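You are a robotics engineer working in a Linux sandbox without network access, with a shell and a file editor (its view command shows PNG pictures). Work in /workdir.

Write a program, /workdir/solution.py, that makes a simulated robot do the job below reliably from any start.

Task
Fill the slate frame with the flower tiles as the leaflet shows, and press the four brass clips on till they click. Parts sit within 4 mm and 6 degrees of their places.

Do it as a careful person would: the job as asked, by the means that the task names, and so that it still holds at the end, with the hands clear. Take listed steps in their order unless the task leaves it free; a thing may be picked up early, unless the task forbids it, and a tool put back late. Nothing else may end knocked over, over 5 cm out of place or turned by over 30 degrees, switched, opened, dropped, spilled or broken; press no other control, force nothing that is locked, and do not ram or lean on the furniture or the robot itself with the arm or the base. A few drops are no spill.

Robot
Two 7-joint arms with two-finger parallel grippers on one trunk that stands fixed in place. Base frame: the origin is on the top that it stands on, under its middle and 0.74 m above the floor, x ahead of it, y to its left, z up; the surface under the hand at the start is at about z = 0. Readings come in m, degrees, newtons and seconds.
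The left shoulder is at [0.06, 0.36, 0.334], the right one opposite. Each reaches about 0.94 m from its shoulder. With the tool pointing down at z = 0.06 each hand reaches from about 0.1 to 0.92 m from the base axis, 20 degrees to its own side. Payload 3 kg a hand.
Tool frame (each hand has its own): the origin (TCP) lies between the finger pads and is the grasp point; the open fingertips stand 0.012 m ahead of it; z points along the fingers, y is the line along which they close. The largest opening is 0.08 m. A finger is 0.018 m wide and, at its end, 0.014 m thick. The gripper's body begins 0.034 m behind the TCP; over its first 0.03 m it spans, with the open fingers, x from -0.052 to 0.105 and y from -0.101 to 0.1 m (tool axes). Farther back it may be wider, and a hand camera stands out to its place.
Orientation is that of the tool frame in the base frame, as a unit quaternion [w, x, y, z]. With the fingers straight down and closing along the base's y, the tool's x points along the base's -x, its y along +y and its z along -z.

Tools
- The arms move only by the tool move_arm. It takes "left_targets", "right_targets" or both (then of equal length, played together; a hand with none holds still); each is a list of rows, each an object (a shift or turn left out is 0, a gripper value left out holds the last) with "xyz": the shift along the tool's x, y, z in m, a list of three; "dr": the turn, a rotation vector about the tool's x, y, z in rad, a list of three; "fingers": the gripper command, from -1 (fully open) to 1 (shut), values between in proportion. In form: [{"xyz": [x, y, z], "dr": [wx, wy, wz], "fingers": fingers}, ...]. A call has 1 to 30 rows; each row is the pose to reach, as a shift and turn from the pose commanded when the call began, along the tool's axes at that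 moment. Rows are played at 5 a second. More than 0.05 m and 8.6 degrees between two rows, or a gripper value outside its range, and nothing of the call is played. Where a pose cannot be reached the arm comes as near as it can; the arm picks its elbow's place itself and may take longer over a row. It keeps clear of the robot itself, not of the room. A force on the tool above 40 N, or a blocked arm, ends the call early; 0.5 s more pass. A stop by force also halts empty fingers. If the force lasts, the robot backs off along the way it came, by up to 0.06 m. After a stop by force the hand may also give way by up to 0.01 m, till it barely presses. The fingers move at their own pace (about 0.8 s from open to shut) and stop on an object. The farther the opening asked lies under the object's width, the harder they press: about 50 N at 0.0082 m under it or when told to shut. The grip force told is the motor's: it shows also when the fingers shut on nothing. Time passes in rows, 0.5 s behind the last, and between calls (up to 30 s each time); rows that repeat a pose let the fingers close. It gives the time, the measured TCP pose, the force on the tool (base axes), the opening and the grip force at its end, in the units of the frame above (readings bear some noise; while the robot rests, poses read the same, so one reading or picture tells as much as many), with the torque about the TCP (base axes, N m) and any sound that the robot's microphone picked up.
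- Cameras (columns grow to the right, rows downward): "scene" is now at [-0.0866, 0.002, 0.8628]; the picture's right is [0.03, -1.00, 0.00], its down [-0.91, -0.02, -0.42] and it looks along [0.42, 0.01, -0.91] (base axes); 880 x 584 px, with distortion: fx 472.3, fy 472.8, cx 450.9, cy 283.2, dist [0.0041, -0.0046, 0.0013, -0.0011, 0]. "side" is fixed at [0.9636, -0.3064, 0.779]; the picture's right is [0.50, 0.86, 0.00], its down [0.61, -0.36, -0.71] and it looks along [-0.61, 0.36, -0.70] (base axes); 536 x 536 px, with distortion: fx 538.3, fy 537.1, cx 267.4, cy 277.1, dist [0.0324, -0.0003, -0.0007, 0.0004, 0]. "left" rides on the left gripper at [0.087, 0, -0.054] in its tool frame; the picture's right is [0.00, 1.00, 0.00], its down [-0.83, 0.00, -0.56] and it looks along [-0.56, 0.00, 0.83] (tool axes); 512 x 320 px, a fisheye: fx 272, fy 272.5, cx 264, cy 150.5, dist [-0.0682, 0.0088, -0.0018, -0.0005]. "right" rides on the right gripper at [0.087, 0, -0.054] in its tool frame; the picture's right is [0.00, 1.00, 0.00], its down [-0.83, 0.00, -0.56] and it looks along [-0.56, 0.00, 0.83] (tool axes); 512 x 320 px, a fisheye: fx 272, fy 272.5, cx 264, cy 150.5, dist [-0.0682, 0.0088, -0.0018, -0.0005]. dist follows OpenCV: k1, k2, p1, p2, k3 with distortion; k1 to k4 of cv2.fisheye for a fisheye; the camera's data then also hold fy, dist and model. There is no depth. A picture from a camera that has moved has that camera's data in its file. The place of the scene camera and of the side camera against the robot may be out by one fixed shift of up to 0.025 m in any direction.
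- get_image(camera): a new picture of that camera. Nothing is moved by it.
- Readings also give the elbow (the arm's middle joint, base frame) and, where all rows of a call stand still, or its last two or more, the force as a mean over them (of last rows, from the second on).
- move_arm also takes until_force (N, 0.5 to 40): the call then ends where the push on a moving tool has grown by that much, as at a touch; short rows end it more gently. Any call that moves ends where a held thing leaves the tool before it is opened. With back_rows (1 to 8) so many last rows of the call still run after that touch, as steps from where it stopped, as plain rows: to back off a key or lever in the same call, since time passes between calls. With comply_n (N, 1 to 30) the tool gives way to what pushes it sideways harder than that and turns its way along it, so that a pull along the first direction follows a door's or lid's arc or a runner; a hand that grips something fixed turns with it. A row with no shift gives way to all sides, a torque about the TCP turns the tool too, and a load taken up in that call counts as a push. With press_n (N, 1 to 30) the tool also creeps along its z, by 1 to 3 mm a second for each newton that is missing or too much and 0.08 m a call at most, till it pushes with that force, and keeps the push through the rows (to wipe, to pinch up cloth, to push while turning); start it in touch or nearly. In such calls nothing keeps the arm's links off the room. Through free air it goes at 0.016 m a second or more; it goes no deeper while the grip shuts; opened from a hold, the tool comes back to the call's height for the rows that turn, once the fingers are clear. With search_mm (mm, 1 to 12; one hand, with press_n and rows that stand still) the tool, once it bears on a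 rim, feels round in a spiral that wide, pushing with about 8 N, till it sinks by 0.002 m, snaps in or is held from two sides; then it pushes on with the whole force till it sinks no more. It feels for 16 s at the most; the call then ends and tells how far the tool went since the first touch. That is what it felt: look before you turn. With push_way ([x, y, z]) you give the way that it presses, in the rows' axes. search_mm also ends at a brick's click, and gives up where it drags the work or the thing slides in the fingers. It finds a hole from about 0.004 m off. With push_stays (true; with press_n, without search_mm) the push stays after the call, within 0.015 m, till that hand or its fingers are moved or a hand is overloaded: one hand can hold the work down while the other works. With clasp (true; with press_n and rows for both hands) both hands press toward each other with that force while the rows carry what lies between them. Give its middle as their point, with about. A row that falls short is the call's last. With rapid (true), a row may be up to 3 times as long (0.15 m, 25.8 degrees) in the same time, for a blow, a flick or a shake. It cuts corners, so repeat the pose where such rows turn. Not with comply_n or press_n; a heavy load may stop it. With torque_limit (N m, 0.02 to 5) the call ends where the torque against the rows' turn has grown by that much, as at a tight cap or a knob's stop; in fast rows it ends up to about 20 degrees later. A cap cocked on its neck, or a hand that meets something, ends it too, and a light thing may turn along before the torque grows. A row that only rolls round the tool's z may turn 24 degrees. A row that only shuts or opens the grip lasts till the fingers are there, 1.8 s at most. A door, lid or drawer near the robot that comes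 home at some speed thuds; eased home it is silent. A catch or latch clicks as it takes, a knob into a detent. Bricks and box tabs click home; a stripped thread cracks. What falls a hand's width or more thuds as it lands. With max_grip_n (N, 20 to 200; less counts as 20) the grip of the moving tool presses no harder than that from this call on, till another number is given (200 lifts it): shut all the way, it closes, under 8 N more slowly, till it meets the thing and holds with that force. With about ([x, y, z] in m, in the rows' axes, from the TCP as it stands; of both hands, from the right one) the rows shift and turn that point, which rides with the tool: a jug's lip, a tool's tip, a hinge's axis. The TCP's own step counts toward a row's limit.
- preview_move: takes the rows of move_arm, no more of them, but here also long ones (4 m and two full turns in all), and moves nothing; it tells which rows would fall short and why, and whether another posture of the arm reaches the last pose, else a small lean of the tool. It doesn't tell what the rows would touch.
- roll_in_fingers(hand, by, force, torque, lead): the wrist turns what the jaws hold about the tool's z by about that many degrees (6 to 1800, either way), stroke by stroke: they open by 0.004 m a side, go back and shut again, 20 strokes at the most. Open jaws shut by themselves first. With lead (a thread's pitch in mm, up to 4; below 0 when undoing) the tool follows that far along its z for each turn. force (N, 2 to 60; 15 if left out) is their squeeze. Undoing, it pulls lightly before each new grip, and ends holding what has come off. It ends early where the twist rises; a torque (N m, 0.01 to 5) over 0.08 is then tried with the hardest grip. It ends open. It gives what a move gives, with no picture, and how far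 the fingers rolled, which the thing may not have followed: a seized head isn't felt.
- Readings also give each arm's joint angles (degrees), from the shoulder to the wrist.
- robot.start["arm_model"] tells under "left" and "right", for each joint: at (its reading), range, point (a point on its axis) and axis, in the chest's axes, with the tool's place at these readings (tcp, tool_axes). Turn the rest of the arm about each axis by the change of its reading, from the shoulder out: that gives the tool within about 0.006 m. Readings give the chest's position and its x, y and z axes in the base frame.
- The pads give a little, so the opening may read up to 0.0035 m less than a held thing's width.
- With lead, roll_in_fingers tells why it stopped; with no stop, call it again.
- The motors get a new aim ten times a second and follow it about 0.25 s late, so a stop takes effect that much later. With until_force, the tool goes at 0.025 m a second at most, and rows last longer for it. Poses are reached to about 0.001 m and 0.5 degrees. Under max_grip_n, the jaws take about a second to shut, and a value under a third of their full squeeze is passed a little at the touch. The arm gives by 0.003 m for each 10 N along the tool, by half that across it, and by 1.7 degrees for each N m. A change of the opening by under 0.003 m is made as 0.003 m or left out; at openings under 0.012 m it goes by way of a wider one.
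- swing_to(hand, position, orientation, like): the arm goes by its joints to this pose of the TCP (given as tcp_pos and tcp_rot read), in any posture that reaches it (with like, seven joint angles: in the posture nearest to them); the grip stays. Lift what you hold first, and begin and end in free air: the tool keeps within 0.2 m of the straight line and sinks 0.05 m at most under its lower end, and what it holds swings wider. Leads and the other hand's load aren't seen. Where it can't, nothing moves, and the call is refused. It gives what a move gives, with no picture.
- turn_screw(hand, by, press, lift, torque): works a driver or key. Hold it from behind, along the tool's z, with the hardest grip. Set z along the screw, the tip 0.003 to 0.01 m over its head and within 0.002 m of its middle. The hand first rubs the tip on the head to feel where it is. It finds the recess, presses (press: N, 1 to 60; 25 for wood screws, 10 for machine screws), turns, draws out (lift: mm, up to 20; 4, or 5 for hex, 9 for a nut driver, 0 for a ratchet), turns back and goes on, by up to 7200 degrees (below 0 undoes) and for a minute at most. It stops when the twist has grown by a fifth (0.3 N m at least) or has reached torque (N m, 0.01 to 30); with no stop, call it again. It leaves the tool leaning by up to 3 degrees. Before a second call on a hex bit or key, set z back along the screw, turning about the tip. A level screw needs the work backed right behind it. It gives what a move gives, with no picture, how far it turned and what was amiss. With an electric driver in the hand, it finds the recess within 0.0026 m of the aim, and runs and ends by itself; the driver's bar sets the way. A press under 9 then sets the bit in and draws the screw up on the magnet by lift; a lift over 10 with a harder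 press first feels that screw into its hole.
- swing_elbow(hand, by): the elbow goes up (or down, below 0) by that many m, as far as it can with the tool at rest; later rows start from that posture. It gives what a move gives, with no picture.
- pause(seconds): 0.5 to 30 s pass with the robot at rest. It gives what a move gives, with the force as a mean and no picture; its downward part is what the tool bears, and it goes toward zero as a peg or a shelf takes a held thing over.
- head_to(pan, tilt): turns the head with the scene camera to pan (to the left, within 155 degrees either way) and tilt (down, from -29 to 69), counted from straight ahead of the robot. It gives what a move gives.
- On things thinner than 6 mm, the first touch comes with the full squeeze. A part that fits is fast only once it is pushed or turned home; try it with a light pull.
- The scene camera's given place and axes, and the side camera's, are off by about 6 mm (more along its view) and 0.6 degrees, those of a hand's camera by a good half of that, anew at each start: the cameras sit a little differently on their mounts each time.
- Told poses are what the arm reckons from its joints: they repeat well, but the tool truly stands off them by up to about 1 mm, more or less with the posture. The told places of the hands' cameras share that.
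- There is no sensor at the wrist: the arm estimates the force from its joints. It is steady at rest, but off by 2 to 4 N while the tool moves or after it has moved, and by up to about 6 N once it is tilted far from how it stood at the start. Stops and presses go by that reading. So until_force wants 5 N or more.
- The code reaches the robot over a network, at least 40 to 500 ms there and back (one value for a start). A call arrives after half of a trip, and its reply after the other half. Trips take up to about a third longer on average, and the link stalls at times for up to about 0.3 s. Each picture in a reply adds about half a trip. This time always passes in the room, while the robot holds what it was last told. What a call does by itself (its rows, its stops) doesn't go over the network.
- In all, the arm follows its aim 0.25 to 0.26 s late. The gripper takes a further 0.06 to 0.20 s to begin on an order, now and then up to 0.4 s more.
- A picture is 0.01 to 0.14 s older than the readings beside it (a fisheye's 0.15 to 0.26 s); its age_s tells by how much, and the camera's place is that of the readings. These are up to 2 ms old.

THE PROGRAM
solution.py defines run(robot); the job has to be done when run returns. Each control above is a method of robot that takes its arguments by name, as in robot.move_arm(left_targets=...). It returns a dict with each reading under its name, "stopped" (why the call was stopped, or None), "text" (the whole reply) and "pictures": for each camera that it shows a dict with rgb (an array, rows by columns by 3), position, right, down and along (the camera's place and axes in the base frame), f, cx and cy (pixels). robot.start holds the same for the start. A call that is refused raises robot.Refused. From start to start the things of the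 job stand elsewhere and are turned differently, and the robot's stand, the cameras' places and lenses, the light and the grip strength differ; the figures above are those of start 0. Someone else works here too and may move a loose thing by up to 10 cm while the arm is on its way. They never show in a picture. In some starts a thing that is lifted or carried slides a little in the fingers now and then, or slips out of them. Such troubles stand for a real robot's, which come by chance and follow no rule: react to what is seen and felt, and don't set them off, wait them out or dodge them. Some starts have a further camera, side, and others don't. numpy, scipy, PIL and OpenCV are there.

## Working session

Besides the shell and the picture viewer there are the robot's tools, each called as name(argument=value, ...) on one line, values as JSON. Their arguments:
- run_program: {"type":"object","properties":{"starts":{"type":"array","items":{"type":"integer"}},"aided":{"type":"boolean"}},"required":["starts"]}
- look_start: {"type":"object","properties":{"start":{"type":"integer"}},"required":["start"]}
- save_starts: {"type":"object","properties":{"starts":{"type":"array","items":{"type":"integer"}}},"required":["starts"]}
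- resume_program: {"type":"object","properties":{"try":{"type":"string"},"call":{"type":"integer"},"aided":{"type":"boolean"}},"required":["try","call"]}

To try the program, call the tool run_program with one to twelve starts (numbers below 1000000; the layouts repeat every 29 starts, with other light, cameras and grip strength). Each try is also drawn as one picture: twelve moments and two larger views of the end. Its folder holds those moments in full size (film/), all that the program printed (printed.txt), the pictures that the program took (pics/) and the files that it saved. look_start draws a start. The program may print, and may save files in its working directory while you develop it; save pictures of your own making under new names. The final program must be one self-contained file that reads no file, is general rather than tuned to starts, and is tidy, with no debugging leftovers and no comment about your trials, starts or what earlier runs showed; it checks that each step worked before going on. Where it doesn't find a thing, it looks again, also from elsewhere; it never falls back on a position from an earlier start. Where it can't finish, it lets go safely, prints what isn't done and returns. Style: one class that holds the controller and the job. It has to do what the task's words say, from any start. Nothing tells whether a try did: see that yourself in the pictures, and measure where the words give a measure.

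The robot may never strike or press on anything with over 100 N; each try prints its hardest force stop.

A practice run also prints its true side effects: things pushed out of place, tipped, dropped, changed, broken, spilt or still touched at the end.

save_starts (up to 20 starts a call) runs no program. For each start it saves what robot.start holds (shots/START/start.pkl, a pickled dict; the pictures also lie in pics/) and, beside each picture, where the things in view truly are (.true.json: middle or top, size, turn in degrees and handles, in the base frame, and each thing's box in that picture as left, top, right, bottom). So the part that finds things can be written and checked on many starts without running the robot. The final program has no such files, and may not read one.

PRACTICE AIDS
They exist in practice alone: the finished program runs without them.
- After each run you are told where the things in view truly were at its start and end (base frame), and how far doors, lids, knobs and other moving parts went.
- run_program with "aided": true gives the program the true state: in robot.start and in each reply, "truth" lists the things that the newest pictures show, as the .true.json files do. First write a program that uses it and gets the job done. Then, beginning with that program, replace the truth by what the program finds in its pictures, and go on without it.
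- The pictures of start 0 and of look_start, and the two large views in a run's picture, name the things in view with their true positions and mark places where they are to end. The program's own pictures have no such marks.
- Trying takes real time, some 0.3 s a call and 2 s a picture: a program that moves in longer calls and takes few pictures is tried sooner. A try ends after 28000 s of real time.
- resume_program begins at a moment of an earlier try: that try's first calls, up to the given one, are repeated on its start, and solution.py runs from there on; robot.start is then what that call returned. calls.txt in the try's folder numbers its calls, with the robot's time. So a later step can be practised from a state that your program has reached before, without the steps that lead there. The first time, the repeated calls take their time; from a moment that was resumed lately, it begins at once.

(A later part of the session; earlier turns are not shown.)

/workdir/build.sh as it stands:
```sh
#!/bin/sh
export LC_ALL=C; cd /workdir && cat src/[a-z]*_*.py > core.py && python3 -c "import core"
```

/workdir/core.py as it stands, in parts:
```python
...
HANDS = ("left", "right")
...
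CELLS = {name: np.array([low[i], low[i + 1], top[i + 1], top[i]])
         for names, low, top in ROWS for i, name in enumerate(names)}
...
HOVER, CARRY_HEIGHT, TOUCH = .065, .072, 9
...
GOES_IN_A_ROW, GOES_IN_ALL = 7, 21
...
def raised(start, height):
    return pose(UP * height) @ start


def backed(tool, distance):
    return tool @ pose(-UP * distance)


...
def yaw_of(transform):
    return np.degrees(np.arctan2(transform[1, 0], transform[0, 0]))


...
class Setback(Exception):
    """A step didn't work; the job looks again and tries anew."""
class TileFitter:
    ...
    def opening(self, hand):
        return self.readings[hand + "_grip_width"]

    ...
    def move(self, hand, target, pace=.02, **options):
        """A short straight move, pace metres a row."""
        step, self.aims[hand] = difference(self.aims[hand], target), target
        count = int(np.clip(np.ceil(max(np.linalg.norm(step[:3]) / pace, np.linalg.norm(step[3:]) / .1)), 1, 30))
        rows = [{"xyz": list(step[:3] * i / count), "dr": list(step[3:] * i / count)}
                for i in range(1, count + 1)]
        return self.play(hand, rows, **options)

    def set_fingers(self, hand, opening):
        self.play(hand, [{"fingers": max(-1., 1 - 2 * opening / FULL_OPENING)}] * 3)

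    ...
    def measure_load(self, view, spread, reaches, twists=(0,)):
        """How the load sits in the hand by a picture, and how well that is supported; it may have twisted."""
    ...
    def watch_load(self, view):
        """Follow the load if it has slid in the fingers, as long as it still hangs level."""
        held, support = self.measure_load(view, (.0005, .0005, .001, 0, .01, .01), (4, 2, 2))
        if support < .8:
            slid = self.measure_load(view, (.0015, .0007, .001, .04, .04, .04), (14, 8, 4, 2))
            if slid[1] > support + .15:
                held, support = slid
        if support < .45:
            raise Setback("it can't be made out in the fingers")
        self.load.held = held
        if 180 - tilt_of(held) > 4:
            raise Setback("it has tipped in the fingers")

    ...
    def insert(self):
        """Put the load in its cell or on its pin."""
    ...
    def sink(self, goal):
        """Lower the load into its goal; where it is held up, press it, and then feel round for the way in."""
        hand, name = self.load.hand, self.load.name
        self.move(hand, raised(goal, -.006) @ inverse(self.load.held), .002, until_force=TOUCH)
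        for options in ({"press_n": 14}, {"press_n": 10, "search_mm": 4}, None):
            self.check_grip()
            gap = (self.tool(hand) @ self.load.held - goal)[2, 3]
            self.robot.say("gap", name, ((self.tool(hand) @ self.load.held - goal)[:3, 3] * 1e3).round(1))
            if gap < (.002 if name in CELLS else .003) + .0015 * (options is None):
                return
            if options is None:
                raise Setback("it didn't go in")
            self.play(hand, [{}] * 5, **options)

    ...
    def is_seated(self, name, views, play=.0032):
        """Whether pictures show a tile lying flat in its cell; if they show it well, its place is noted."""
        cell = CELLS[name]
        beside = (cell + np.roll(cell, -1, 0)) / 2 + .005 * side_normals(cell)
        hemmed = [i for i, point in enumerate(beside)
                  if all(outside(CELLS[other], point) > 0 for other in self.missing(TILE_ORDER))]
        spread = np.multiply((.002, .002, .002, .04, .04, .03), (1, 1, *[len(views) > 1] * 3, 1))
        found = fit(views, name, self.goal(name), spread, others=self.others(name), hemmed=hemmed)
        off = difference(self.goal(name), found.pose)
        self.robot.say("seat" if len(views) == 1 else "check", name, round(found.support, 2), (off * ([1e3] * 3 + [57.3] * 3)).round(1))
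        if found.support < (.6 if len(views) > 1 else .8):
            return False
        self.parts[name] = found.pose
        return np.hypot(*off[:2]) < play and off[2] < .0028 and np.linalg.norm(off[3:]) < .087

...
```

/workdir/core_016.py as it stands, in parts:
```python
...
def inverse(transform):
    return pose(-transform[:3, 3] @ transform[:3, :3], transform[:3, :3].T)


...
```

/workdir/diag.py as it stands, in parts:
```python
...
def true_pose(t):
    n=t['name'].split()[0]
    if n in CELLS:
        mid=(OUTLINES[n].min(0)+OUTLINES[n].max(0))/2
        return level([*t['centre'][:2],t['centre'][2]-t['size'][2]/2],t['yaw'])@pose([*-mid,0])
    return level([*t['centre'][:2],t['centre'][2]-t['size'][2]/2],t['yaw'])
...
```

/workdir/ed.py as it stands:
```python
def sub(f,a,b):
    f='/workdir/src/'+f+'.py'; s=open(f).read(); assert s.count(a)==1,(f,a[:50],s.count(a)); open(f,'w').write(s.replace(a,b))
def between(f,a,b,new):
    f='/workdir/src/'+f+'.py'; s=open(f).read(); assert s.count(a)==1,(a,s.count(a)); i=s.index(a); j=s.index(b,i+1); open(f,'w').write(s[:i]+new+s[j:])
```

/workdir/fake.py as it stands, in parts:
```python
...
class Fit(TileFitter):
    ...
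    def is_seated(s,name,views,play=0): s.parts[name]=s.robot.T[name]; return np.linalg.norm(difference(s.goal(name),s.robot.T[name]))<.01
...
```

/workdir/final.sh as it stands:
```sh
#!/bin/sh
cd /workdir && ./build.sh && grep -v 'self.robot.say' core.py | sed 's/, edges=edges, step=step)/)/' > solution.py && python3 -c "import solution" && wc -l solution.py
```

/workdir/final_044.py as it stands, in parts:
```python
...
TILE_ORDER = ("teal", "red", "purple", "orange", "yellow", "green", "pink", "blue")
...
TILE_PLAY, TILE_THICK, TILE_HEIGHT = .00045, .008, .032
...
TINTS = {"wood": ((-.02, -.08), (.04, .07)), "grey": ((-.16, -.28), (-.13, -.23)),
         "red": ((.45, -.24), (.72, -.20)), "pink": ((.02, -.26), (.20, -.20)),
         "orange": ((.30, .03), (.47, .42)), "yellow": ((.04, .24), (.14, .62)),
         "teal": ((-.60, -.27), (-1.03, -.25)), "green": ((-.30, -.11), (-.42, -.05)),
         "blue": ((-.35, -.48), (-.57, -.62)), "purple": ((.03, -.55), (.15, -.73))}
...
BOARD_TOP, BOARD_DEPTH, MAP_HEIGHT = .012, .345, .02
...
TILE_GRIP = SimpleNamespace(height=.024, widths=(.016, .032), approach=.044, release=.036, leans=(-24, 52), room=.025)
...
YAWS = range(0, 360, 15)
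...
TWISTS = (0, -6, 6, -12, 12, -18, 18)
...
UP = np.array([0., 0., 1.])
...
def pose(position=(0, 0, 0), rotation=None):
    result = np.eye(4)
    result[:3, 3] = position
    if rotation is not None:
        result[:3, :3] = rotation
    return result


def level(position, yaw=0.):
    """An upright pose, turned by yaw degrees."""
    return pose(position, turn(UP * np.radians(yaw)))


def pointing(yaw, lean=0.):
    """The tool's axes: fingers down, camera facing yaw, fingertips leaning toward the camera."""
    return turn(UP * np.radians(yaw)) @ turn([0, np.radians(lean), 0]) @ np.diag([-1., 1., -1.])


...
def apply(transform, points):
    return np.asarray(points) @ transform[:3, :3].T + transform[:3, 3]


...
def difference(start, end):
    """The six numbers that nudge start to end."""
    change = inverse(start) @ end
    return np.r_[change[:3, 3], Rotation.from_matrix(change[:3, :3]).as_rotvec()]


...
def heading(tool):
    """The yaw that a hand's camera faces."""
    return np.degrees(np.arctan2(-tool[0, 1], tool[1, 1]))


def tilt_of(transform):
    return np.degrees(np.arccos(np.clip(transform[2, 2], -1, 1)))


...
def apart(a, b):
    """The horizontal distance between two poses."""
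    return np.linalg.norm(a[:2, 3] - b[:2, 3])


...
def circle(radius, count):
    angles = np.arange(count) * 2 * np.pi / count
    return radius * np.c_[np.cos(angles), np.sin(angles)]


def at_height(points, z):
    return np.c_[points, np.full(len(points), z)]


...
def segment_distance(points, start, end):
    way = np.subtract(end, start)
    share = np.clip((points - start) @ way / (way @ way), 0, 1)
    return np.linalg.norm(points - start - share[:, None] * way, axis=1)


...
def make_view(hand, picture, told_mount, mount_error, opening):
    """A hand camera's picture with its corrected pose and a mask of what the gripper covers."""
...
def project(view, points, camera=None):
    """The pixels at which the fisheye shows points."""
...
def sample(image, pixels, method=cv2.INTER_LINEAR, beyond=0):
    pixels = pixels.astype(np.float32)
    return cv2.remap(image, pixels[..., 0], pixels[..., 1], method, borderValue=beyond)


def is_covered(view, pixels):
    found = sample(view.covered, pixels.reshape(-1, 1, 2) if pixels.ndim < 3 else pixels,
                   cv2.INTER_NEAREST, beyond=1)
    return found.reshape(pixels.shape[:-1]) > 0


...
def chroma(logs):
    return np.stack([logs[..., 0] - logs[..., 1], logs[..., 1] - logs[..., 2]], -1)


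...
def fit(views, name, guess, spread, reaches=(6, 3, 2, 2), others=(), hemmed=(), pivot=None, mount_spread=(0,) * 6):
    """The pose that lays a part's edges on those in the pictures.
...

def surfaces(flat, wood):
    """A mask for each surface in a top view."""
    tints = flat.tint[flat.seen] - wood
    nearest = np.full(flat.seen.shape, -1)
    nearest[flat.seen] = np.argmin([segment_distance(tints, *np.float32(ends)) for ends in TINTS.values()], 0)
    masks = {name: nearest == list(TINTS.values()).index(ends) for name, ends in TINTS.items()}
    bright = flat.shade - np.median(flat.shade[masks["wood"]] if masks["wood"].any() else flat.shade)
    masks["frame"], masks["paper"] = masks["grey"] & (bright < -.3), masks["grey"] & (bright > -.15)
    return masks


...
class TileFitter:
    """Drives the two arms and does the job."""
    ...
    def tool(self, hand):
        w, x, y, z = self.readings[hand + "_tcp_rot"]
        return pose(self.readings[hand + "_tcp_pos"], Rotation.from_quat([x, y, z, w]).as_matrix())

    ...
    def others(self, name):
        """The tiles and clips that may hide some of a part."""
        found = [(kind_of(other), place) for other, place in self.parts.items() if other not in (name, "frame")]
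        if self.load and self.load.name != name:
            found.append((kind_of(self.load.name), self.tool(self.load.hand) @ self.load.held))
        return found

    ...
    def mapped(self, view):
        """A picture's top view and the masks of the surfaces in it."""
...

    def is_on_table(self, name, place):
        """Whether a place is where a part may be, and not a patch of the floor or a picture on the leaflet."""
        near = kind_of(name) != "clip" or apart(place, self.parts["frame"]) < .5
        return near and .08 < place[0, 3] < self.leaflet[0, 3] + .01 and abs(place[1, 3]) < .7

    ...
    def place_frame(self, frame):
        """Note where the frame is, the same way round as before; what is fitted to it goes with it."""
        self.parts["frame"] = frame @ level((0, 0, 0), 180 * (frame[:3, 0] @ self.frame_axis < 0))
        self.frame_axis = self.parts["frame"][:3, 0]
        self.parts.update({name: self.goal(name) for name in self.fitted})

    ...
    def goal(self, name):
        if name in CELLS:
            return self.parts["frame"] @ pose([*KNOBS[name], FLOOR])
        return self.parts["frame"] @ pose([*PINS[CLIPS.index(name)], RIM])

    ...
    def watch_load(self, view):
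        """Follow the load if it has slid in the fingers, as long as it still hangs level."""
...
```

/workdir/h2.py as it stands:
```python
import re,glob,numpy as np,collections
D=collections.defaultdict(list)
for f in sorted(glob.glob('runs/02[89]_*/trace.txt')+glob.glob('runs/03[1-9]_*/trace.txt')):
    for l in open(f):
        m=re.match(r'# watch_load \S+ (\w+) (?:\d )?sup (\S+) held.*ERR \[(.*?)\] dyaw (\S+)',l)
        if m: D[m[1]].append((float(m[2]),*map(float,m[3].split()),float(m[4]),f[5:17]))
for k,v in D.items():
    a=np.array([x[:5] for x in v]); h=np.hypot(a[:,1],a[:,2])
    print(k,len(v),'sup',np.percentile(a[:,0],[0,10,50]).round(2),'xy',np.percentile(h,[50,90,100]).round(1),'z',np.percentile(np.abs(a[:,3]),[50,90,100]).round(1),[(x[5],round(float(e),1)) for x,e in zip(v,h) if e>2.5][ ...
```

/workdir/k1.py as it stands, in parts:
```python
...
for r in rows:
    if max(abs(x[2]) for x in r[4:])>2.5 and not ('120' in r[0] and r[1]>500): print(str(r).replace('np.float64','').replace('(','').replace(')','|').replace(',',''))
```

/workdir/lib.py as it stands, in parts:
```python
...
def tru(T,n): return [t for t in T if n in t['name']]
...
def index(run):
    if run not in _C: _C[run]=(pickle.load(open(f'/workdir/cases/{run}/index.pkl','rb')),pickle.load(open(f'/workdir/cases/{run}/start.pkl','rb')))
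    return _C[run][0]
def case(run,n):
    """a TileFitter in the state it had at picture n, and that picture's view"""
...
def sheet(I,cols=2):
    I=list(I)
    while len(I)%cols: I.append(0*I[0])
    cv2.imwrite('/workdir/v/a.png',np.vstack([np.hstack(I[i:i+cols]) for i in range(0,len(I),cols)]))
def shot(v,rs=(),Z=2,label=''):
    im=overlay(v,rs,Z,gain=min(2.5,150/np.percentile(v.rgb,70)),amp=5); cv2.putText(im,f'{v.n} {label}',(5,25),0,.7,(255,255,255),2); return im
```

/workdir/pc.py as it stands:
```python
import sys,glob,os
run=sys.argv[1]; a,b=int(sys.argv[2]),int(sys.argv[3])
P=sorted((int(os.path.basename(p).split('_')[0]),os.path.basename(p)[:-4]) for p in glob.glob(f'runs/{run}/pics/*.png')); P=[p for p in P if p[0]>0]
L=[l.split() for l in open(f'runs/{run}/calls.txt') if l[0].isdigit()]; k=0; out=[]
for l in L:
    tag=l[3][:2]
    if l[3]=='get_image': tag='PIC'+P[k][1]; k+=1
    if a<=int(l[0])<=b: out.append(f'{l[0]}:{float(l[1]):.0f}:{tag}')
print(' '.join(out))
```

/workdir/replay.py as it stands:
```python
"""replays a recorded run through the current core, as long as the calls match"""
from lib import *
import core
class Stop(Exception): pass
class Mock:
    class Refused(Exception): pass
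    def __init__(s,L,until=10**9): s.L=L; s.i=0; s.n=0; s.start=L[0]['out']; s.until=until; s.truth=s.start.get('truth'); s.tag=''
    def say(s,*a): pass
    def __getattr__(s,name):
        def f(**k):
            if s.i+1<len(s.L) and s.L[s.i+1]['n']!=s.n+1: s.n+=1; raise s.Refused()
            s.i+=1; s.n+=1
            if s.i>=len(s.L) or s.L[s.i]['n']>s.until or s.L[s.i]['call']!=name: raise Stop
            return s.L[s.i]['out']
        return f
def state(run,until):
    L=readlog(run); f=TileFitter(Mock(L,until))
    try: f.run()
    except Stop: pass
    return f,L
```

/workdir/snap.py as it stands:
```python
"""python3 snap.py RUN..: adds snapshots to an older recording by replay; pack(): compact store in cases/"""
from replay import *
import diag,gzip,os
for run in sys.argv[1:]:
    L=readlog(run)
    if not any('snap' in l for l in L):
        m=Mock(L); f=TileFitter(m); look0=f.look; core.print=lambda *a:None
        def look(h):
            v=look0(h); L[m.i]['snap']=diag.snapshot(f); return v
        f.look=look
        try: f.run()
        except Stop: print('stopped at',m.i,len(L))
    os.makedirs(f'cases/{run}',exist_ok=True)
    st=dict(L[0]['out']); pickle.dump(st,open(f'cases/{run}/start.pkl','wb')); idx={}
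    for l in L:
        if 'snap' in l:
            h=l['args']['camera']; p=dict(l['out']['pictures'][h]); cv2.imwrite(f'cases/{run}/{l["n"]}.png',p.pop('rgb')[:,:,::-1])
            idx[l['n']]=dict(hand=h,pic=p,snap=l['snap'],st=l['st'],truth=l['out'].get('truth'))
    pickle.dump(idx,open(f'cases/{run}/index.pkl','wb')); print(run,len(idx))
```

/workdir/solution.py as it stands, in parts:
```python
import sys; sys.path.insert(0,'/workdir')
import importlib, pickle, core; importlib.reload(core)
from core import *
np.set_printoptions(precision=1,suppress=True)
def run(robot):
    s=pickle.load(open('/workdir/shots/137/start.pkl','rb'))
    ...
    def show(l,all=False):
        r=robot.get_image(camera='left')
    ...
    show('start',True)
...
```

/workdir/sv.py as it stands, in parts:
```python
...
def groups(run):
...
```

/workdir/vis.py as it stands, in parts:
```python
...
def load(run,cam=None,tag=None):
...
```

resume_program(try="045_start137", call=449, aided=true)

```text
start 137: the program ran to its end; ended at 967 s after 9 calls; force stops 0; side effects: none; picture: runs/047_start137/film.png
truly, at the start (base frame, m): slate frame middle [0.21, -0.138, 0.027], turned 3.0 degrees; green flower tile middle [0.262, -0.483, 0.028], turned 39.0 degrees; yellow flower tile middle [0.355, 0.04, 0.026], turned -126.0 degrees; blue flower tile middle [0.457, -0.167, 0.028], turned -133.0 degrees; pink flower tile middle [0.244, 0.208, 0.026], turned -170.0 degrees; red flower tile middle [0.225, -0.367, 0.026], turned 102.0 degrees; teal flower tile middle [0.376, 0.247, 0.028], turned 75.0 degrees; orange flower tile middle [0.162, 0.017, 0.019], turned -1.0 degrees; purple flower tile middle [0.457, -0.4, 0.028], turned -18.0 degrees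; brass clip middle [0.493, -0.056, 0.02], turned -125.0 degrees; brass clip middle [0.476, 0.027, 0.02], turned -113.0 degrees; brass clip middle [0.494, -0.249, 0.02], turned 60.0 degrees; brass clip middle [0.438, -0.277, 0.02], turned -91.0 degrees; rubber stamp middle [0.848, -0.36, 0.179], turned -90.0 degrees; tile panel leaflet middle [0.652, -0.138, 0.133], turned -90.0 degrees; panel ware board middle [0.356, -0.155, 0.006], turned -91.0 degrees
truly, at the end (base frame, m): slate frame middle [0.274, -0.17, 0.027], turned 18.0 degrees; green flower tile middle [0.204, -0.218, 0.042], turned 18.0 degrees; yellow flower tile middle [0.255, -0.201, 0.041], turned 18.0 degrees; blue flower tile middle [0.282, 0.016, 0.028], turned -90.0 degrees; pink flower tile middle [0.356, -0.168, 0.042], turned 17.0 degrees; red flower tile middle [0.189, -0.173, 0.04], turned 18.0 degrees; teal flower tile middle [0.239, -0.155, 0.042], turned 18.0 degrees; orange flower tile middle [0.293, -0.138, 0.042], turned 19.0 degrees; purple flower tile middle [0.342, -0.118, 0.044], turned 18.0 degrees; brass clip middle [0.496, -0.056, 0.02], turned -125.0 degrees; brass clip middle [0.479, 0.027, 0.02], turned -113.0 degrees; brass clip middle [0.498, -0.249, 0.02], turned 60.0 degrees; brass clip middle [0.442, -0.277, 0.02], turned -91.0 degrees; panel ware board middle [0.36, -0.155, 0.006], turned -91.0 degrees; tile panel leaflet middle [0.652, -0.138, 0.133], turned -90.0 degrees
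start [ 311.4 -185.4   65. ] w 0.0 [1.6, 0.0, 0.9] [('slate', array([ 273., -170.,   27.]), 18.0, 1), ('green', array([ 204., -218.,   42.]), 18.0, 1), ('yello', array([ 255., -201.,   41.]), 18.0, 1), ('blue ', array([282.,  16.,  28.]), -90.0, 0), ('pink ', array([ 356., -168.,   42.]), 17.0, 1), ('red f', array([ 189., -173.,   40.]), 18.0, 1), ('teal ', array([ 239., -155.,   42.]), 18.0, 1), ('orang', array([ 294., -138.,   42.]), 18.0, 1), ('purpl', array([ 342., -119.,   44.]), 18.0, 1), ('tile ', array([ 652., -138.,  133.]), -90.0, 0)]
touch [ 311.3 -184.9   46.1] w 0.0 [1.4, 0.0, 1.7] [('blue ', array([282.,  16.,  28.]), -90.0, 0)]
press [ 311.6 -184.7   40.2] w 0.0 [-2.7, 5.8, 13.7] [('blue ', array([282.,  16.,  28.]), -90.0, 0)]
search [ 305.8 -175.    40.7] w 0.0 [-2.2, -7.1, 8.0] [('blue ', array([282.,  16.,  28.]), -90.0, 0)]
lift [ 307.7 -171.2   72.3] w 0.0 [0.8, -0.8, -0.7] [('blue ', array([282.,  16.,  28.]), -90.0, 0)]
```

```bash
cd /workdir && cp final_044.py solution.py && cat > raw.py <<'EOF'
"""views from an unaided run's pics"""
import json,glob
from lib import *
from types import SimpleNamespace as NS
def fitter(start):
    return TileFitter(NS(start=pickle.load(open(f'/workdir/shots/{start}/start.pkl','rb')),say=lambda *a:None))
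def pic(f,run,n,opening=.08):
    p=glob.glob(f'/workdir/runs/{run}/pics/{n:03d}_*.png')[0]; h=p.split('_')[-1][:-4]
    d=json.load(open(p[:-4]+'.json')); d['rgb']=cv2.imread(p)[:,:,::-1].copy()
    v=make_view(h,d,f.told_mounts[h],f.mount_errors[h],opening); v.n=n; return v
EOF
cat > k4.py <<'EOF'
from raw import *
R='045_start137'; f=fitter(137)
F=level((.273,-.170,BOARD_TOP),18); f.parts['frame']=F; f.fitted=[n for n in TILE_ORDER if n!='blue']; f.frame_axis=F[:3,0]; f.place_frame(F)
V=[pic(f,R,n) for n in (524,526,528,530)]
r=fit(V,'frame',F,(.01,.01,.0005,.05,.05,.05),(14,8,4,2.5,2.5),f.others('frame'),mount_spread=(.004,)*3+(.008,)*3); print(r.support,r.mount*U,r.pose[:3,3]*1e3)
f.mount_errors['right']=r.mount; f.place_frame(r.pose); pickle.dump((f.mount_errors,f.parts),open('k4.pkl','wb'))
I=[]
for n in (501,506,508):
    v=pic(f,R,n,.024); best=[]
    for yaw in YAWS:
        h=inverse(pose(UP*.024,pointing(yaw))); best.append(fit([v],'blue',v.tool@h,(.003,.003,.002,.1,.1,.1),(14,8,4,2,2),pivot=v.tool))
    b=max(best,key=lambda r:r.support); h=inverse(v.tool)@b.pose
    print(n,round(b.support,2),h[:3,3]*1e3,'head %.1f tilt %.1f'%(heading(inverse(h)),180-tilt_of(h)),h[:3,2],'vs goal',difference(f.goal('blue'),b.pose)*U); I.append(shot(v,[b],1))
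I.append(shot(pic(f,R,498,.044),[],1)); sheet(I)
EOF
python3 k4.py
```

```text
0.9776632302405498 [-0.14 -4.5  -8.06 -0.14  0.11  0.05] [ 273.61 -170.11   11.97]
501 1.0 [ 1.34 -2.1  25.66] head -47.8 tilt 2.4 [ 0.04  0.01 -1.  ] vs goal [  29.43  198.29  -18.07   -2.86    1.61 -106.6 ]
506 0.85 [ 0.3  -0.48 24.34] head 104.5 tilt 1.2 [ 0.01  0.02 -1.  ] vs goal [   0.34    0.02   43.16   -1.28   -0.96 -151.58]
508 0.79 [ 7.3  -3.13 23.9 ] head 21.8 tilt 11.3 [-0.1  -0.17 -0.98] vs goal [ -5.06   3.15  21.59  13.72   1.8  -71.12]
```

View /workdir/v/a.png

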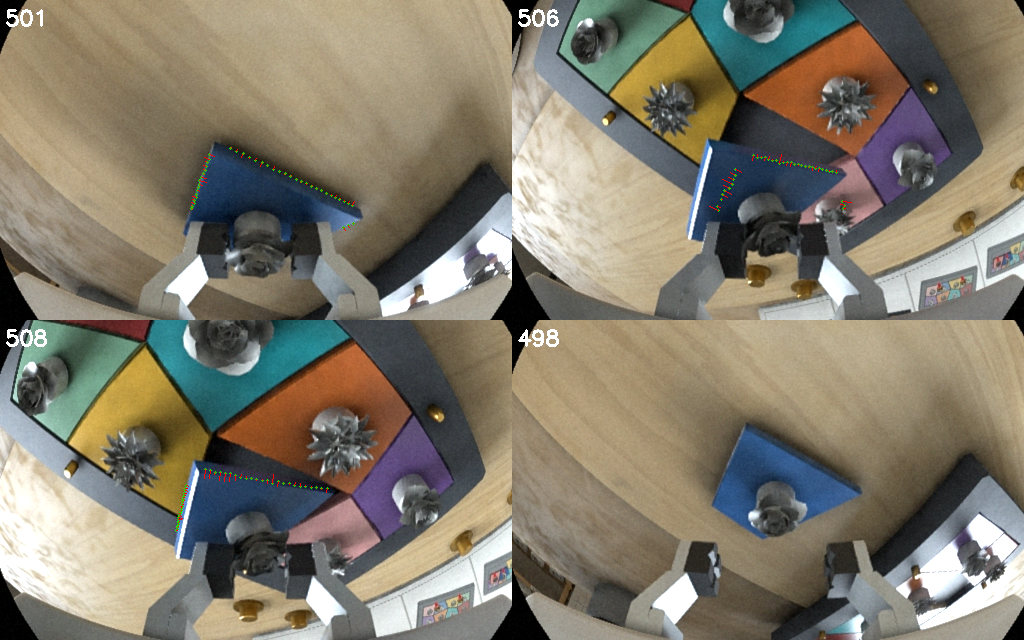

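```bash
cd /workdir; python3 snap.py 043_start120 >/dev/null 2>&1; cat > k5.py <<'EOF'
import sys,glob,os,core
from raw import *
rows=[]
def probe(f,v):
    a=f.measure_load(v,(.0005,.0005,.001,0,.01,.01),(4,2,2)); b=f.measure_load(v,(.0015,.0007,.001,.04,.04,.04),(14,8,4,2))
    return a,b
for d in sorted(glob.glob('cases/0[34]*')):
    run=os.path.basename(d)
    if run=='042_start120': continue
    I=index(run); prev=None
    for n,c in I.items():
        s=c['snap']
        first=prev!='insert'; prev='insert' if s and 'insert' in s['stack'] else None
        if not s or not s.get('load') or 'insert' not in s['stack'] or not first or s['load'].name not in CELLS or not c['truth']: continue
        f,v=case(run,n); name=f.load.name; T=tru(v.truth,name)
        if not T or f.opening(v.hand)<.01: continue
        g=true_pose(T[0]); a,b=probe(f,v)
        def e(h): p=v.tool@h; return round(float(np.hypot(*(p-g)[:2,3]))*1e3,1),round(float((yaw_of(p)-yaw_of(g)+180)%360-180),1),round(float(tilt_of(p)),1)
        rows.append((run,n,name,T[0]['tilt'],round((f.opening(v.hand)-f.load.width)*1e3,1),round(float(a[1]),2),e(a[0]),round(float(b[1]),2),e(b[0])))
pickle.dump(rows,open('k5.pkl','wb'))
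print(len(rows),'tight support pct',np.percentile([r[5] for r in rows if r[3]<3],[1,3,5,10,25,50]),'dw',np.percentile([abs(r[4]) for r in rows if r[3]<3],[50,90,97,100]))
for r in rows:
    if r[3]>=3 or r[5]<.7 or abs(r[4])>.4: print(*r)
R='045_start137'; f=fitter(137); f.mount_errors,f.parts=pickle.load(open('k4.pkl','rb')); f.check_grip=lambda:None
f.load=NS(name='blue',hand='left',held=inverse(pose(UP*.024,pointing(-45))))
f.load.held,s=f.measure_load(pic(f,R,501,.024),(.0015,.001,0,0,0,.04),(8,4,2,2),TWISTS); print('137 take',s)
for h,s in probe(f,pic(f,R,506,.024)): print(s,h[:3,3]*1e3,heading(inverse(h)),180-tilt_of(h))
EOF
OMP_NUM_THREADS=1 python3 k5.py | sed 's/_start/\//; s/, /,/g'
```

```text
337 tight support pct [0.41 0.5  0.66 0.8  0.89 0.95] dw [0.  0.  0.2 0.4]
031/61 245 orange 0 0.0 0.44 (4.4,0.9,0.2) 1.0 (1.6,-0.8,1.1)
031/63 119 teal 0 0.0 0.44 (4.1,-0.4,0.3) 1.0 (1.7,-1.0,0.7)
031/63 259 orange 5 -0.4 0.55 (1.4,-2.1,0.3) 1.0 (2.4,-1.9,3.4)
031/63 354 yellow 0 0.0 0.54 (2.6,2.3,0.0) 0.95 (1.0,0.3,1.1)
031/69 155 red 0 0.0 0.46 (1.5,1.0,0.1) 1.0 (1.1,0.3,0.5)
031/69 265 purple 0 0.0 0.5 (4.4,-0.1,0.1) 1.0 (1.5,0.1,0.3)
031/69 308 orange 0 0.0 0.34 (4.3,-0.2,0.1) 0.97 (1.6,-0.8,1.3)
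032/44 78 teal 4 -0.4 0.55 (1.6,-1.5,0.2) 0.95 (0.7,-0.0,3.4)
032/44 177 yellow 5 -0.4 0.49 (0.3,-0.2,0.5) 0.96 (1.9,-2.0,3.1)
032/44 228 green 2 0.0 0.41 (1.0,-9.0,0.3) 0.96 (0.9,-1.3,3.5)
032/44 281 pink 4 -0.4 1.0 (0.8,-1.3,0.4) 1.0 (1.1,-1.3,0.5)
032/58 235 orange 0 0.0 0.35 (2.4,2.2,0.2) 0.97 (0.4,0.1,1.1)
033/44 225 green 1 0.0 0.39 (1.6,-11.3,0.1) 0.98 (1.1,-2.1,4.2)
033/55 167 yellow 3 -0.2 0.87 (1.3,2.8,0.3) 0.92 (1.5,1.5,1.5)
033/55 221 green 3 -0.3 0.7 (0.8,1.7,0.2) 0.89 (1.0,0.6,0.5)
034/69 152 red 0 0.0 0.49 (1.6,-0.2,0.0) 1.0 (1.4,-0.4,0.8)
034/70 249 yellow 0 0.0 0.65 (4.3,-0.0,0.1) 0.93 (0.7,-0.6,0.6)
035/88 78 teal 1 0.0 0.68 (0.9,0.3,0.7) 0.93 (0.5,0.5,0.7)
035/88 126 red 3 -0.3 0.85 (0.9,-0.0,0.6) 0.85 (1.1,-0.7,1.2)
035/88 334 green 4 -0.3 0.67 (2.6,1.6,0.6) 1.0 (1.9,0.2,2.4)
035/88 378 pink 2 0.0 0.56 (1.7,1.0,0.7) 1.0 (1.5,-0.2,2.4)
035/89 164 red 8 -0.6 0.28 (0.5,-0.8,0.3) 1.0 (2.7,-1.9,4.7)
035/89 270 purple 4 -0.2 0.85 (1.6,0.7,0.3) 0.98 (2.0,1.2,1.1)
035/94 143 red 0 0.0 0.51 (0.7,-2.3,0.1) 0.95 (1.0,-0.5,1.0)
035/95 371 green 2 -0.4 0.67 (0.6,1.6,0.8) 0.8 (0.4,0.9,2.5)
035/95 434 blue 4 -0.3 0.93 (1.8,0.6,1.3) 1.0 (2.3,-0.1,3.3)
035/98 185 yellow 4 0.0 0.38 (1.4,3.7,0.3) 0.95 (0.6,0.1,2.9)
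037/102 103 red 3 -0.1 0.9 (1.1,0.0,0.2) 0.97 (1.2,-0.0,1.5)
037/102 128 purple 2 -0.2 0.59 (0.6,-0.3,0.0) 1.0 (0.9,-1.3,1.8)
037/102 227 green 1 0.0 0.45 (0.9,-10.9,0.1) 0.9 (1.4,-1.8,4.0)
042/112 104 red 4 0.0 0.84 (3.0,1.0,0.8) 1.0 (0.9,0.8,3.8)
042/112 322 pink 1 0.0 0.61 (1.1,0.6,0.8) 0.68 (1.4,-0.1,1.7)
042/112 352 blue 3 -0.3 1.0 (0.9,0.7,0.8) 1.0 (0.7,0.4,1.5)
042/113 349 blue 4 -0.4 0.88 (1.9,0.6,0.4) 0.83 (1.4,0.4,0.9)
042/114 242 orange 6 -0.4 0.28 (2.1,-0.0,0.2) 1.0 (2.1,2.0,2.7)
042/114 383 blue 3 -0.8 0.88 (1.3,0.0,0.4) 0.98 (1.0,-0.9,2.5)
042/116 223 yellow 4 -0.3 0.39 (1.4,4.5,0.4) 0.98 (2.1,0.4,3.5)
042/116 328 pink 3 -0.2 0.8 (1.2,-1.1,0.2) 0.98 (1.2,0.3,1.0)
042/117 79 teal 4 -0.5 0.85 (0.2,-2.8,1.0) 0.97 (1.5,-1.6,2.5)
042/117 229 orange 3 -0.1 0.91 (0.7,1.6,0.7) 0.94 (0.3,0.7,2.2)
043/120 317 blue 6 -0.7 0.86 (0.2,0.9,0.3) 0.82 (1.3,0.8,2.5)
137 take 0.9318181818181818
0.29545454545454547 [ 2.69 -1.64 23.92] -47.55468719922098 0.03480518935333521
0.56 [ 2.7  -3.05 23.37] -45.679750111265925 1.421728837732843
```

```bash
cd /workdir && python3 pc.py 045_start141 170 268 | sed 's/:mo / /g'; python3 h2.py | cut -c1-60 | grep clip; cat runs/0{35,37,42,43}_*/trace.txt | awk '/^gap/{ if(!g){ s=$0; gsub(/[][]/," ",s); n=split(s,a," "); z=a[n]+0; if(z>4.5) print (a[2]=="clip"?"clip":"tile"), int(z+.5)}; g=1} /^plan/{g=0}' | sort -k1,1 -k2,2n | uniq -c | awk '{printf "%s %smm x%s; ",$2,$3,$1}'
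```

```text
170:344:PIC207_right 171:347 172:349 173:349:PIC210_right 174:352 175:354:sw 176:355:PIC214_right 177:357 178:358:PIC216_right 179:359 180:362 181:363 182:366 183:367 184:370 185:372 186:374 187:376 188:378 189:380 190:384 191:386 192:388 193:390 194:392 195:394 196:398 197:400 198:401 199:403 200:405 201:407 202:411 203:413 204:415 205:417 206:419 207:421 208:425 209:426 210:429 211:431 212:433 213:435 214:439 215:440 216:443 217:445 218:447 219:449 220:453 221:454 222:456 223:458 224:460 225:462 226:466 227:468 228:470 229:472 230:474 231:476 232:480 233:482 234:484 235:486 236:488 237:490 238:494 239:496 240:498 241:499 242:502 243:504 244:507 245:509 246:511 247:513 248:515 249:517 250:521 251:523 252:525 253:526 254:529 255:531 256:535 257:536 258:542 259:544 260:546 261:548 262:551 263:554:sw 264:554:PIC310_right 265:557:sw 266:557:PIC312_right 267:560:sw 268:560:PIC314_right
clip 157 sup [0.45 0.91 1.  ] xy [1.  1.6 4.9] z [0.3 0.7 2.
clip 6mm x3; clip 7mm x2; clip 8mm x1; clip 9mm x1; tile 5mm x1; tile 6mm x2; tile 11mm x1; 
```

```bash
cd /workdir && cat runs/0{35,37,42,43}_*/trace.txt | grep -A6 "^gap [a-z]* \[.* 1[01]\.[0-9] *\]" | sed 's/  */ /g' | cut -c1-110 | head -8; cat > exp3.py <<'EOF'
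import sys; sys.path.insert(0,'/workdir')
import importlib, pickle, core; importlib.reload(core)
from core import *
np.set_printoptions(precision=1,suppress=True)
def run(robot):
    s=pickle.load(open('/workdir/shots/141/start.pkl','rb')); H='right'
    f=TileFitter(SimpleNamespace(start=s)); f.robot=robot; f.readings.update(robot.start); f.aims={h:f.tool(h) for h in HANDS}
    def show(l):
        r=robot.get_image(camera=H)
        print(l,f.tool(H)[:3,3]*1e3,'w %.1f'%(f.opening(H)*1e3),f.readings[H+'_contact_force'],[(np.array(t['centre'])*1e3,t['yaw'],t['tilt']) for t in r['truth'] if 'yellow' in t['name']])
    show('start')
    if f.opening(H)<.005: return
    f.move(H,raised(f.aims[H],-f.aims[H][2,3]),.004,until_force=TOUCH); show('touch')
    f.set_fingers(H,.036); show('open')
    f.move(H,raised(f.aims[H],-.04),.002,until_force=TOUCH+6); show('push')
    f.set_fingers(H,.052); show('wider')
    f.move(H,backed(f.aims[H],HOVER),.01); show('up')
EOF
cp exp3.py solution.py
```

```text
gap pink [ 1.8 -0.2 11.1] 0.011104355434035727
427 761.0 move_ l [0.2975, -0.1463, 0.0628] F [-0.6, -1.2, 6.7] w 0.0275 38.0 {'press_n': 10, 'search_mm': 4} 
gap pink [6.2 7.3 9. ] 0.008997872362650407
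PRINT pink: it didn't go in
428 762.6 move_ l [0.2986, -0.1458, 0.0973] F [0.4, -1.4, -0.1] w 0.0275 38.3 
# free_spot 0.3s 
430 764.1 swing l [0.2985, -0.146, 0.1222] F [0.8, 0.5, -0.9] w 0.0275 37.9 
--
```

resume_program(try="045_start141", call=194, aided=true)

```text
start 141: the program ran to its end; ended at 411 s after 11 calls; force stops 0; side effects: none; picture: runs/048_start141/film.png
truly, at the start (base frame, m): slate frame middle [0.268, -0.016, 0.027], turned -176.0 degrees; green flower tile middle [0.264, -0.367, 0.028], turned -65.0 degrees; yellow flower tile middle [0.36, 0.139, 0.026], turned -125.0 degrees; blue flower tile middle [0.409, -0.252, 0.028], turned -54.0 degrees; pink flower tile middle [0.241, 0.343, 0.026], turned 17.0 degrees; red flower tile middle [0.234, -0.242, 0.026], turned -51.0 degrees; teal flower tile middle [0.37, 0.268, 0.028], turned 52.0 degrees; orange flower tile middle [0.214, 0.149, 0.026], turned -9.0 degrees; purple flower tile middle [0.392, -0.455, 0.028], turned 170.0 degrees; brass clip middle [0.433, -0.152, 0.02], turned -3.0 degrees; brass clip middle [0.324, -0.229, 0.02], turned 110.0 degrees; brass clip middle [0.503, -0.135, 0.02], turned -10.0 degrees; brass clip middle [0.504, 0.053, 0.02], turned 42.0 degrees; tile panel leaflet middle [0.658, -0.089, 0.133], turned -89.0 degrees; rubber stamp middle [0.848, -0.26, 0.179], turned -90.0 degrees; panel ware board middle [0.368, -0.055, 0.006], turned -90.0 degrees
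truly, at the end (base frame, m): slate frame middle [0.268, -0.016, 0.027], turned -176.0 degrees; green flower tile middle [0.264, -0.367, 0.028], turned -65.0 degrees; yellow flower tile middle [0.287, 0.01, 0.041], turned -176.0 degrees; blue flower tile middle [0.409, -0.252, 0.028], turned -54.0 degrees; pink flower tile middle [0.241, 0.343, 0.026], turned 17.0 degrees; red flower tile middle [0.35, -0.033, 0.042], turned -175.0 degrees; teal flower tile middle [0.296, -0.038, 0.043], turned -176.0 degrees; orange flower tile middle [0.24, -0.042, 0.041], turned -176.0 degrees; purple flower tile middle [0.189, -0.049, 0.042], turned -176.0 degrees; brass clip middle [0.433, -0.151, 0.02], turned -3.0 degrees; brass clip middle [0.324, -0.229, 0.02], turned 110.0 degrees; brass clip middle [0.503, -0.135, 0.02], turned -10.0 degrees; brass clip middle [0.504, 0.053, 0.02], turned 42.0 degrees; panel ware board middle [0.368, -0.055, 0.006], turned -90.0 degrees; tile panel leaflet middle [0.658, -0.089, 0.133], turned -89.0 degrees
start [288.4  20.7 149.3] w 52.3 [-0.4, 0.7, -1.0] [(array([307.,  10., 130.]), -172.0, 39)]
touch [288.6  21.5  83.2] w 52.3 [-0.3, -0.2, 0.1] [(array([307.,  11.,  64.]), -172.0, 38)]
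open [288.6  21.5  83.3] w 36.3 [-0.2, 0.0, 0.5] [(array([299.,  12.,  64.]), -172.0, 38)]
push [289.2  21.5  47.9] w 36.3 [-0.7, -4.0, 10.1] [(array([290.,  10.,  41.]), -176.0, 1)]
wider [289.1  21.6  48. ] w 52.3 [0.1, 0.7, -0.3] [(array([287.,  10.,  41.]), -176.0, 1)]
up [286.8  21.7 108.4] w 52.3 [-0.4, 0.3, 0.2] [(array([287.,  10.,  41.]), -176.0, 1)]
```

```bash
cd /workdir && cp final_044.py solution.py && cp -r src src_044 && python3 - <<'EOF'
from ed import *
between('bb_find','def surfaces(','    bright = flat','''def nearest_tint(tints):
    """For tints less the wood's, the nearest surface's span of tints."""
    spans = np.array(list(TINTS.values()))
    return spans[np.argmin([segment_distance(tints, *span) for span in spans], 0)]


def surfaces(flat, wood):
    """A mask for each surface in a top view."""
    nearest = np.zeros((*flat.seen.shape, 2, 2))
    nearest[flat.seen] = nearest_tint(flat.tint[flat.seen] - wood)
    masks = {name: (nearest == span).all((2, 3)) for name, span in TINTS.items()}
''')
sub('e_look','''    def is_on_table(''','''    def coloured(self, view, name, points):
        """The share of some points at which a picture shows a tile's colour."""
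        pixels = project(view, points)
        logs = np.log(sample(cv2.GaussianBlur(view.rgb, (0, 0), .8), pixels[None])[0] + 12)
        alike = (nearest_tint(chroma(logs) - self.woods[view.hand]) == TINTS[name]).all((1, 2))
        return np.mean(alike & ~is_covered(view, pixels))

    def is_face_up(self, name, place, views):
        """Whether pictures show a tile's colour at a place, and none of them where its flower should be."""
        face = apply(place, at_height(circle(.018, 24), TILE_THICK))
        flower = apply(place, at_height(circle(.004, 12), TILE_GRIP.height))
        return (max(self.coloured(view, name, face) for view in views) > .3
                and max(self.coloured(view, name, flower) for view in views) < .7)

    def is_on_table(''')
EOF
./build.sh && cat > k6.py <<'EOF'
import glob,os,collections
from raw import *
def stat(f,name,place,V):
    face=apply(place,at_height(circle(.018,24),TILE_THICK)); fl=apply(place,at_height(circle(.004,12),.024))
    return max(f.coloured(v,name,face) for v in V),max(f.coloured(v,name,fl) for v in V)
D=collections.defaultdict(list); E=[]
for d in sorted(glob.glob('cases/0[34]*')):
    run=os.path.basename(d); I=index(run); groups=[]; prev=False
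    for n,c in I.items():
        s=c['snap']; now=bool(s and 'inspect' in s['stack'] and 'look_round' in s['stack'])
        if now and not prev: groups.append([])
        if now: groups[-1].append(n)
        prev=now
    for g in groups[-3:]:
        g=g[:5]; V=[case(run,n)[1] for n in g]; f=case(run,g[-1])[0]
        for name in TILE_ORDER:
            T=[t for v in V for t in tru(v.truth or [],name)]
            if not T: continue
            if apart(true_pose(T[0]),f.goal(name))<.005 and T[0]['tilt']<4: D[name].append((*stat(f,name,f.goal(name),V),run,g[0],len(g)))
            elif apart(true_pose(T[0]),f.goal(name))>.08: E.append(stat(f,name,f.goal(name),V)[0])
for k,v in D.items():
    a=np.array([x[:2] for x in v]); print(k,len(v),'face',np.percentile(a[:,0],[0,5,50]),'flower',np.percentile(a[:,1],[50,95,100]),min(v)[2:])
print('empty',len(E),np.percentile(E,[50,99,100]))
R='045_start137'; f=fitter(137); f.mount_errors,f.parts=pickle.load(open('k4.pkl','rb')); f.mapped(pic(f,R,544,0.))
for g in ((524,526,528,530),(554,556,558,560),(615,617,619,621)): print(g,stat(f,'blue',f.goal('blue'),[pic(f,R,n) for n in g]))
EOF
OMP_NUM_THREADS=1 python3 k6.py | sed 's/np.float64//g'
```

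```text
teal 83 face [0.83 0.92 1.  ] flower [0. 0. 0.] ('042_start114', 165, 5)
red 79 face [0.67 0.71 0.79] flower [0. 0. 0.] ('043_start120', 341, 5)
purple 74 face [0.75 0.75 0.79] flower [0. 0. 0.] ('032_start44', 839, 5)
orange 74 face [1. 1. 1.] flower [0. 0. 0.] ('032_start44', 804, 5)
yellow 74 face [0.96 1.   1.  ] flower [0. 0. 0.] ('034_start64', 564, 5)
green 70 face [0.83 0.83 1.  ] flower [0. 0. 0.] ('032_start44', 874, 5)
pink 69 face [0.83 0.88 1.  ] flower [0. 0. 0.] ('032_start47', 1045, 5)
blue 66 face [0.92 0.96 1.  ] flower [0. 0. 0.] ('035_start88', 415, 5)
empty 75 [0. 0. 0.]
(524, 526, 528, 530) ((1.0), (1.0))
(554, 556, 558, 560) ((1.0), (1.0))
(615, 617, 619, 621) ((1.0), (1.0))
```

```bash
cd /workdir && python3 - <<'EOF'
from ed import *
sub('e_look','flower) for view in views) < .7)','flower) for view in views) < .5)')
sub('f_job','''        if found.support < (.6 if len(views) > 1 else .8):
''','''        if found.support < (.6 if len(views) > 1 else .8) or not self.is_face_up(name, found.pose, views):
''')
sub('f_job','''        if support < .45:
            raise Setback("it can't be made out in the fingers")
        self.load.held = held
        if 180 - tilt_of(held) > 4:
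''','''        strict = self.load.name in CELLS and self.goes[self.load.name] < GOES_IN_A_ROW
        if support < (.7 if strict else .45):
            raise Setback("it can't be made out in the fingers")
        self.load.held = held
        if 180 - tilt_of(held) > 4 or strict and self.load.width - self.opening(view.hand) > .00055:
''')
sub('f_job','''            if options is None:
                raise Setback("it didn't go in")
''','''            if options is None or name in CELLS and gap > TILE_THICK + .0015:
                raise Setback("it didn't go in")
''')
EOF
./build.sh && cat > k7.py <<'EOF'
import glob,os
from raw import *
bad=[];N=0
for d in sorted(glob.glob('cases/03[457]*')+glob.glob('cases/04*')):
    run=os.path.basename(d)
    for n,c in index(run).items():
        s=c['snap']
        if not s or 'finish' not in s['stack'] or 'follow_frame' in s['stack'] or not c['truth']: continue
        f,v=case(run,n); name=min(TILE_ORDER,key=lambda k:apart(f.goal(k),v.tool)); T=tru(v.truth,name)
        if not T or apart(true_pose(T[0]),f.goal(name))>.005: continue
        N+=1
        if not f.is_face_up(name,f.goal(name),[v]): bad.append((run[-8:],n,name))
print(N,len(bad),bad[:12])
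EOF
export OMP_NUM_THREADS=1; (python3 k7.py > f0.txt 2>&1 & timeout 500 python3 sv.py > f1.txt 2>&1; wait); cat f0.txt; tail -4 f1.txt | cut -c1-200; grep -n "is_seated\|woods\|def " fake.py | cut -c1-110 | head -30
```

```text
239 5 [('_start91', 133, 'red'), ('_start92', 221, 'orange'), ('start115', 136, 'red'), ('start120', 137, 'red'), ('start120', 141, 'red')]
   033_start44 773 clip 36 0.015 None 124
  odd ok: [(117, 115, 2.1), (117, 115, 1.2), (180, 175, 0.7), (180, 171, 0.7), (180, 177, 2.1), (116, 119, 3.7), (116, 118, 3.3), (117, 119, 3.2), (117, 120, 2.6), (117, 120, 3.0), (117, 114, 1.7), (3
tile 668 bad 1 err [1.3 2.5 5.1]
   026_start8 885 teal 1 0.043 28.9 16
7:    def __init__(s,f,rng,trouble): s.f=f; s.T={k:v.copy() for k,v in f.parts.items()}; s.held=None; s.rng=rn
8:    def say(s,*a): pass
9:    def out(s,h,T,q=None,**k):
23:    def scatter(s,n):
31:    def swing_to(s,hand,position,orientation,like):
36:    def preview_move(s,**k): return {'text':'every row is in reach'}
37:    def move_arm(s,**k):
59:    def look(s,h): return SimpleNamespace(hand=h,tool=s.tool(h),camera=s.tool(h)@s.told_mounts[h])
60:    def truth(s,name):
64:    def survey(s,names):
69:    def calibrate(s,h):
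73:    def find_again(s,name,views):
76:    def examine(s,name): s.parts[name]=s.truth(name)
77:    def measure_load(s,*a): s.check_grip(); return s.load.held,1.
78:    def follow_frame(s,view):
81:    def is_seated(s,name,views,play=0): s.parts[name]=s.robot.T[name]; return np.linalg.norm(difference(s.g
82:def trial(seed,trouble):
```

```bash
cd /workdir && python3 - <<'EOF'
from ed import *
sub('f_job','''        if found.support < (.6 if len(views) > 1 else .8) or not self.is_face_up(name, found.pose, views):
            return False
''','''        if found.support < .8 if len(views) == 1 else found.support < .6 or not self.is_face_up(name, views):
            return False
''')
sub('f_job','''        if found.support < .8 if len(views) == 1 else found.support < .6 or not self.is_face_up(name, views):
            return False
''','''        shown = found.support >= .8 if len(views) == 1 else found.support >= .6 and self.is_face_up(name, views)
        if not shown:
            return False
''')
between('e_look','    def is_face_up(','        return (max','''    def is_face_up(self, name, views):
        """Whether pictures show a tile's colour in its cell, and none of them where its flower should be."""
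        face = apply(self.goal(name), at_height(circle(.018, 24), TILE_THICK))
        flower = apply(self.goal(name), at_height(circle(.004, 12), TILE_GRIP.height))
''')
EOF
./build.sh && cat > k8.py <<'EOF'
from raw import *
R='045_start137'; f=fitter(137); f.mount_errors,f.parts=pickle.load(open('k4.pkl','rb')); f.mapped(pic(f,R,544,0.)); f.fitted=[n for n in TILE_ORDER if n!='blue']
for g in ((524,526,528,530),(615,617,619,621)):
    V=[pic(f,R,n) for n in g]; print({n:bool(f.is_seated(n,V,.0045)) for n in TILE_ORDER})
f.check_grip=lambda:None; f.load=NS(name='blue',hand='left',held=inverse(pose(UP*.024,pointing(-45))),width=.024); f.readings['left_grip_width']=.024
f.load.held,s=f.measure_load(pic(f,R,501,.024),(.0015,.001,0,0,0,.04),(8,4,2,2),TWISTS)
try: f.watch_load(pic(f,R,506,.024)); print('accepted')
except Setback as e: print(e)
EOF
export OMP_NUM_THREADS=1; python3 k8.py; python3 fake.py 0 3; ./final.sh && cp solution.py final_049.py && awk 'length>120' solution.py | wc -l; grep -c "say\|truth\|open(" solution.py; diff final_044.py solution.py | grep -c '^[<>]'
```

```text
{'teal': True, 'red': True, 'purple': True, 'orange': True, 'yellow': True, 'green': True, 'pink': True, 'blue': False}
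{'teal': True, 'red': True, 'purple': True, 'orange': True, 'yellow': True, 'green': True, 'pink': True, 'blue': False}
it can't be made out in the fingers
0 calls 338 drags 0 16s OK
1 calls 375 drags 0 19s OK
2 calls 310 drags 0 15s OK
1692 solution.py
0
0
37
```

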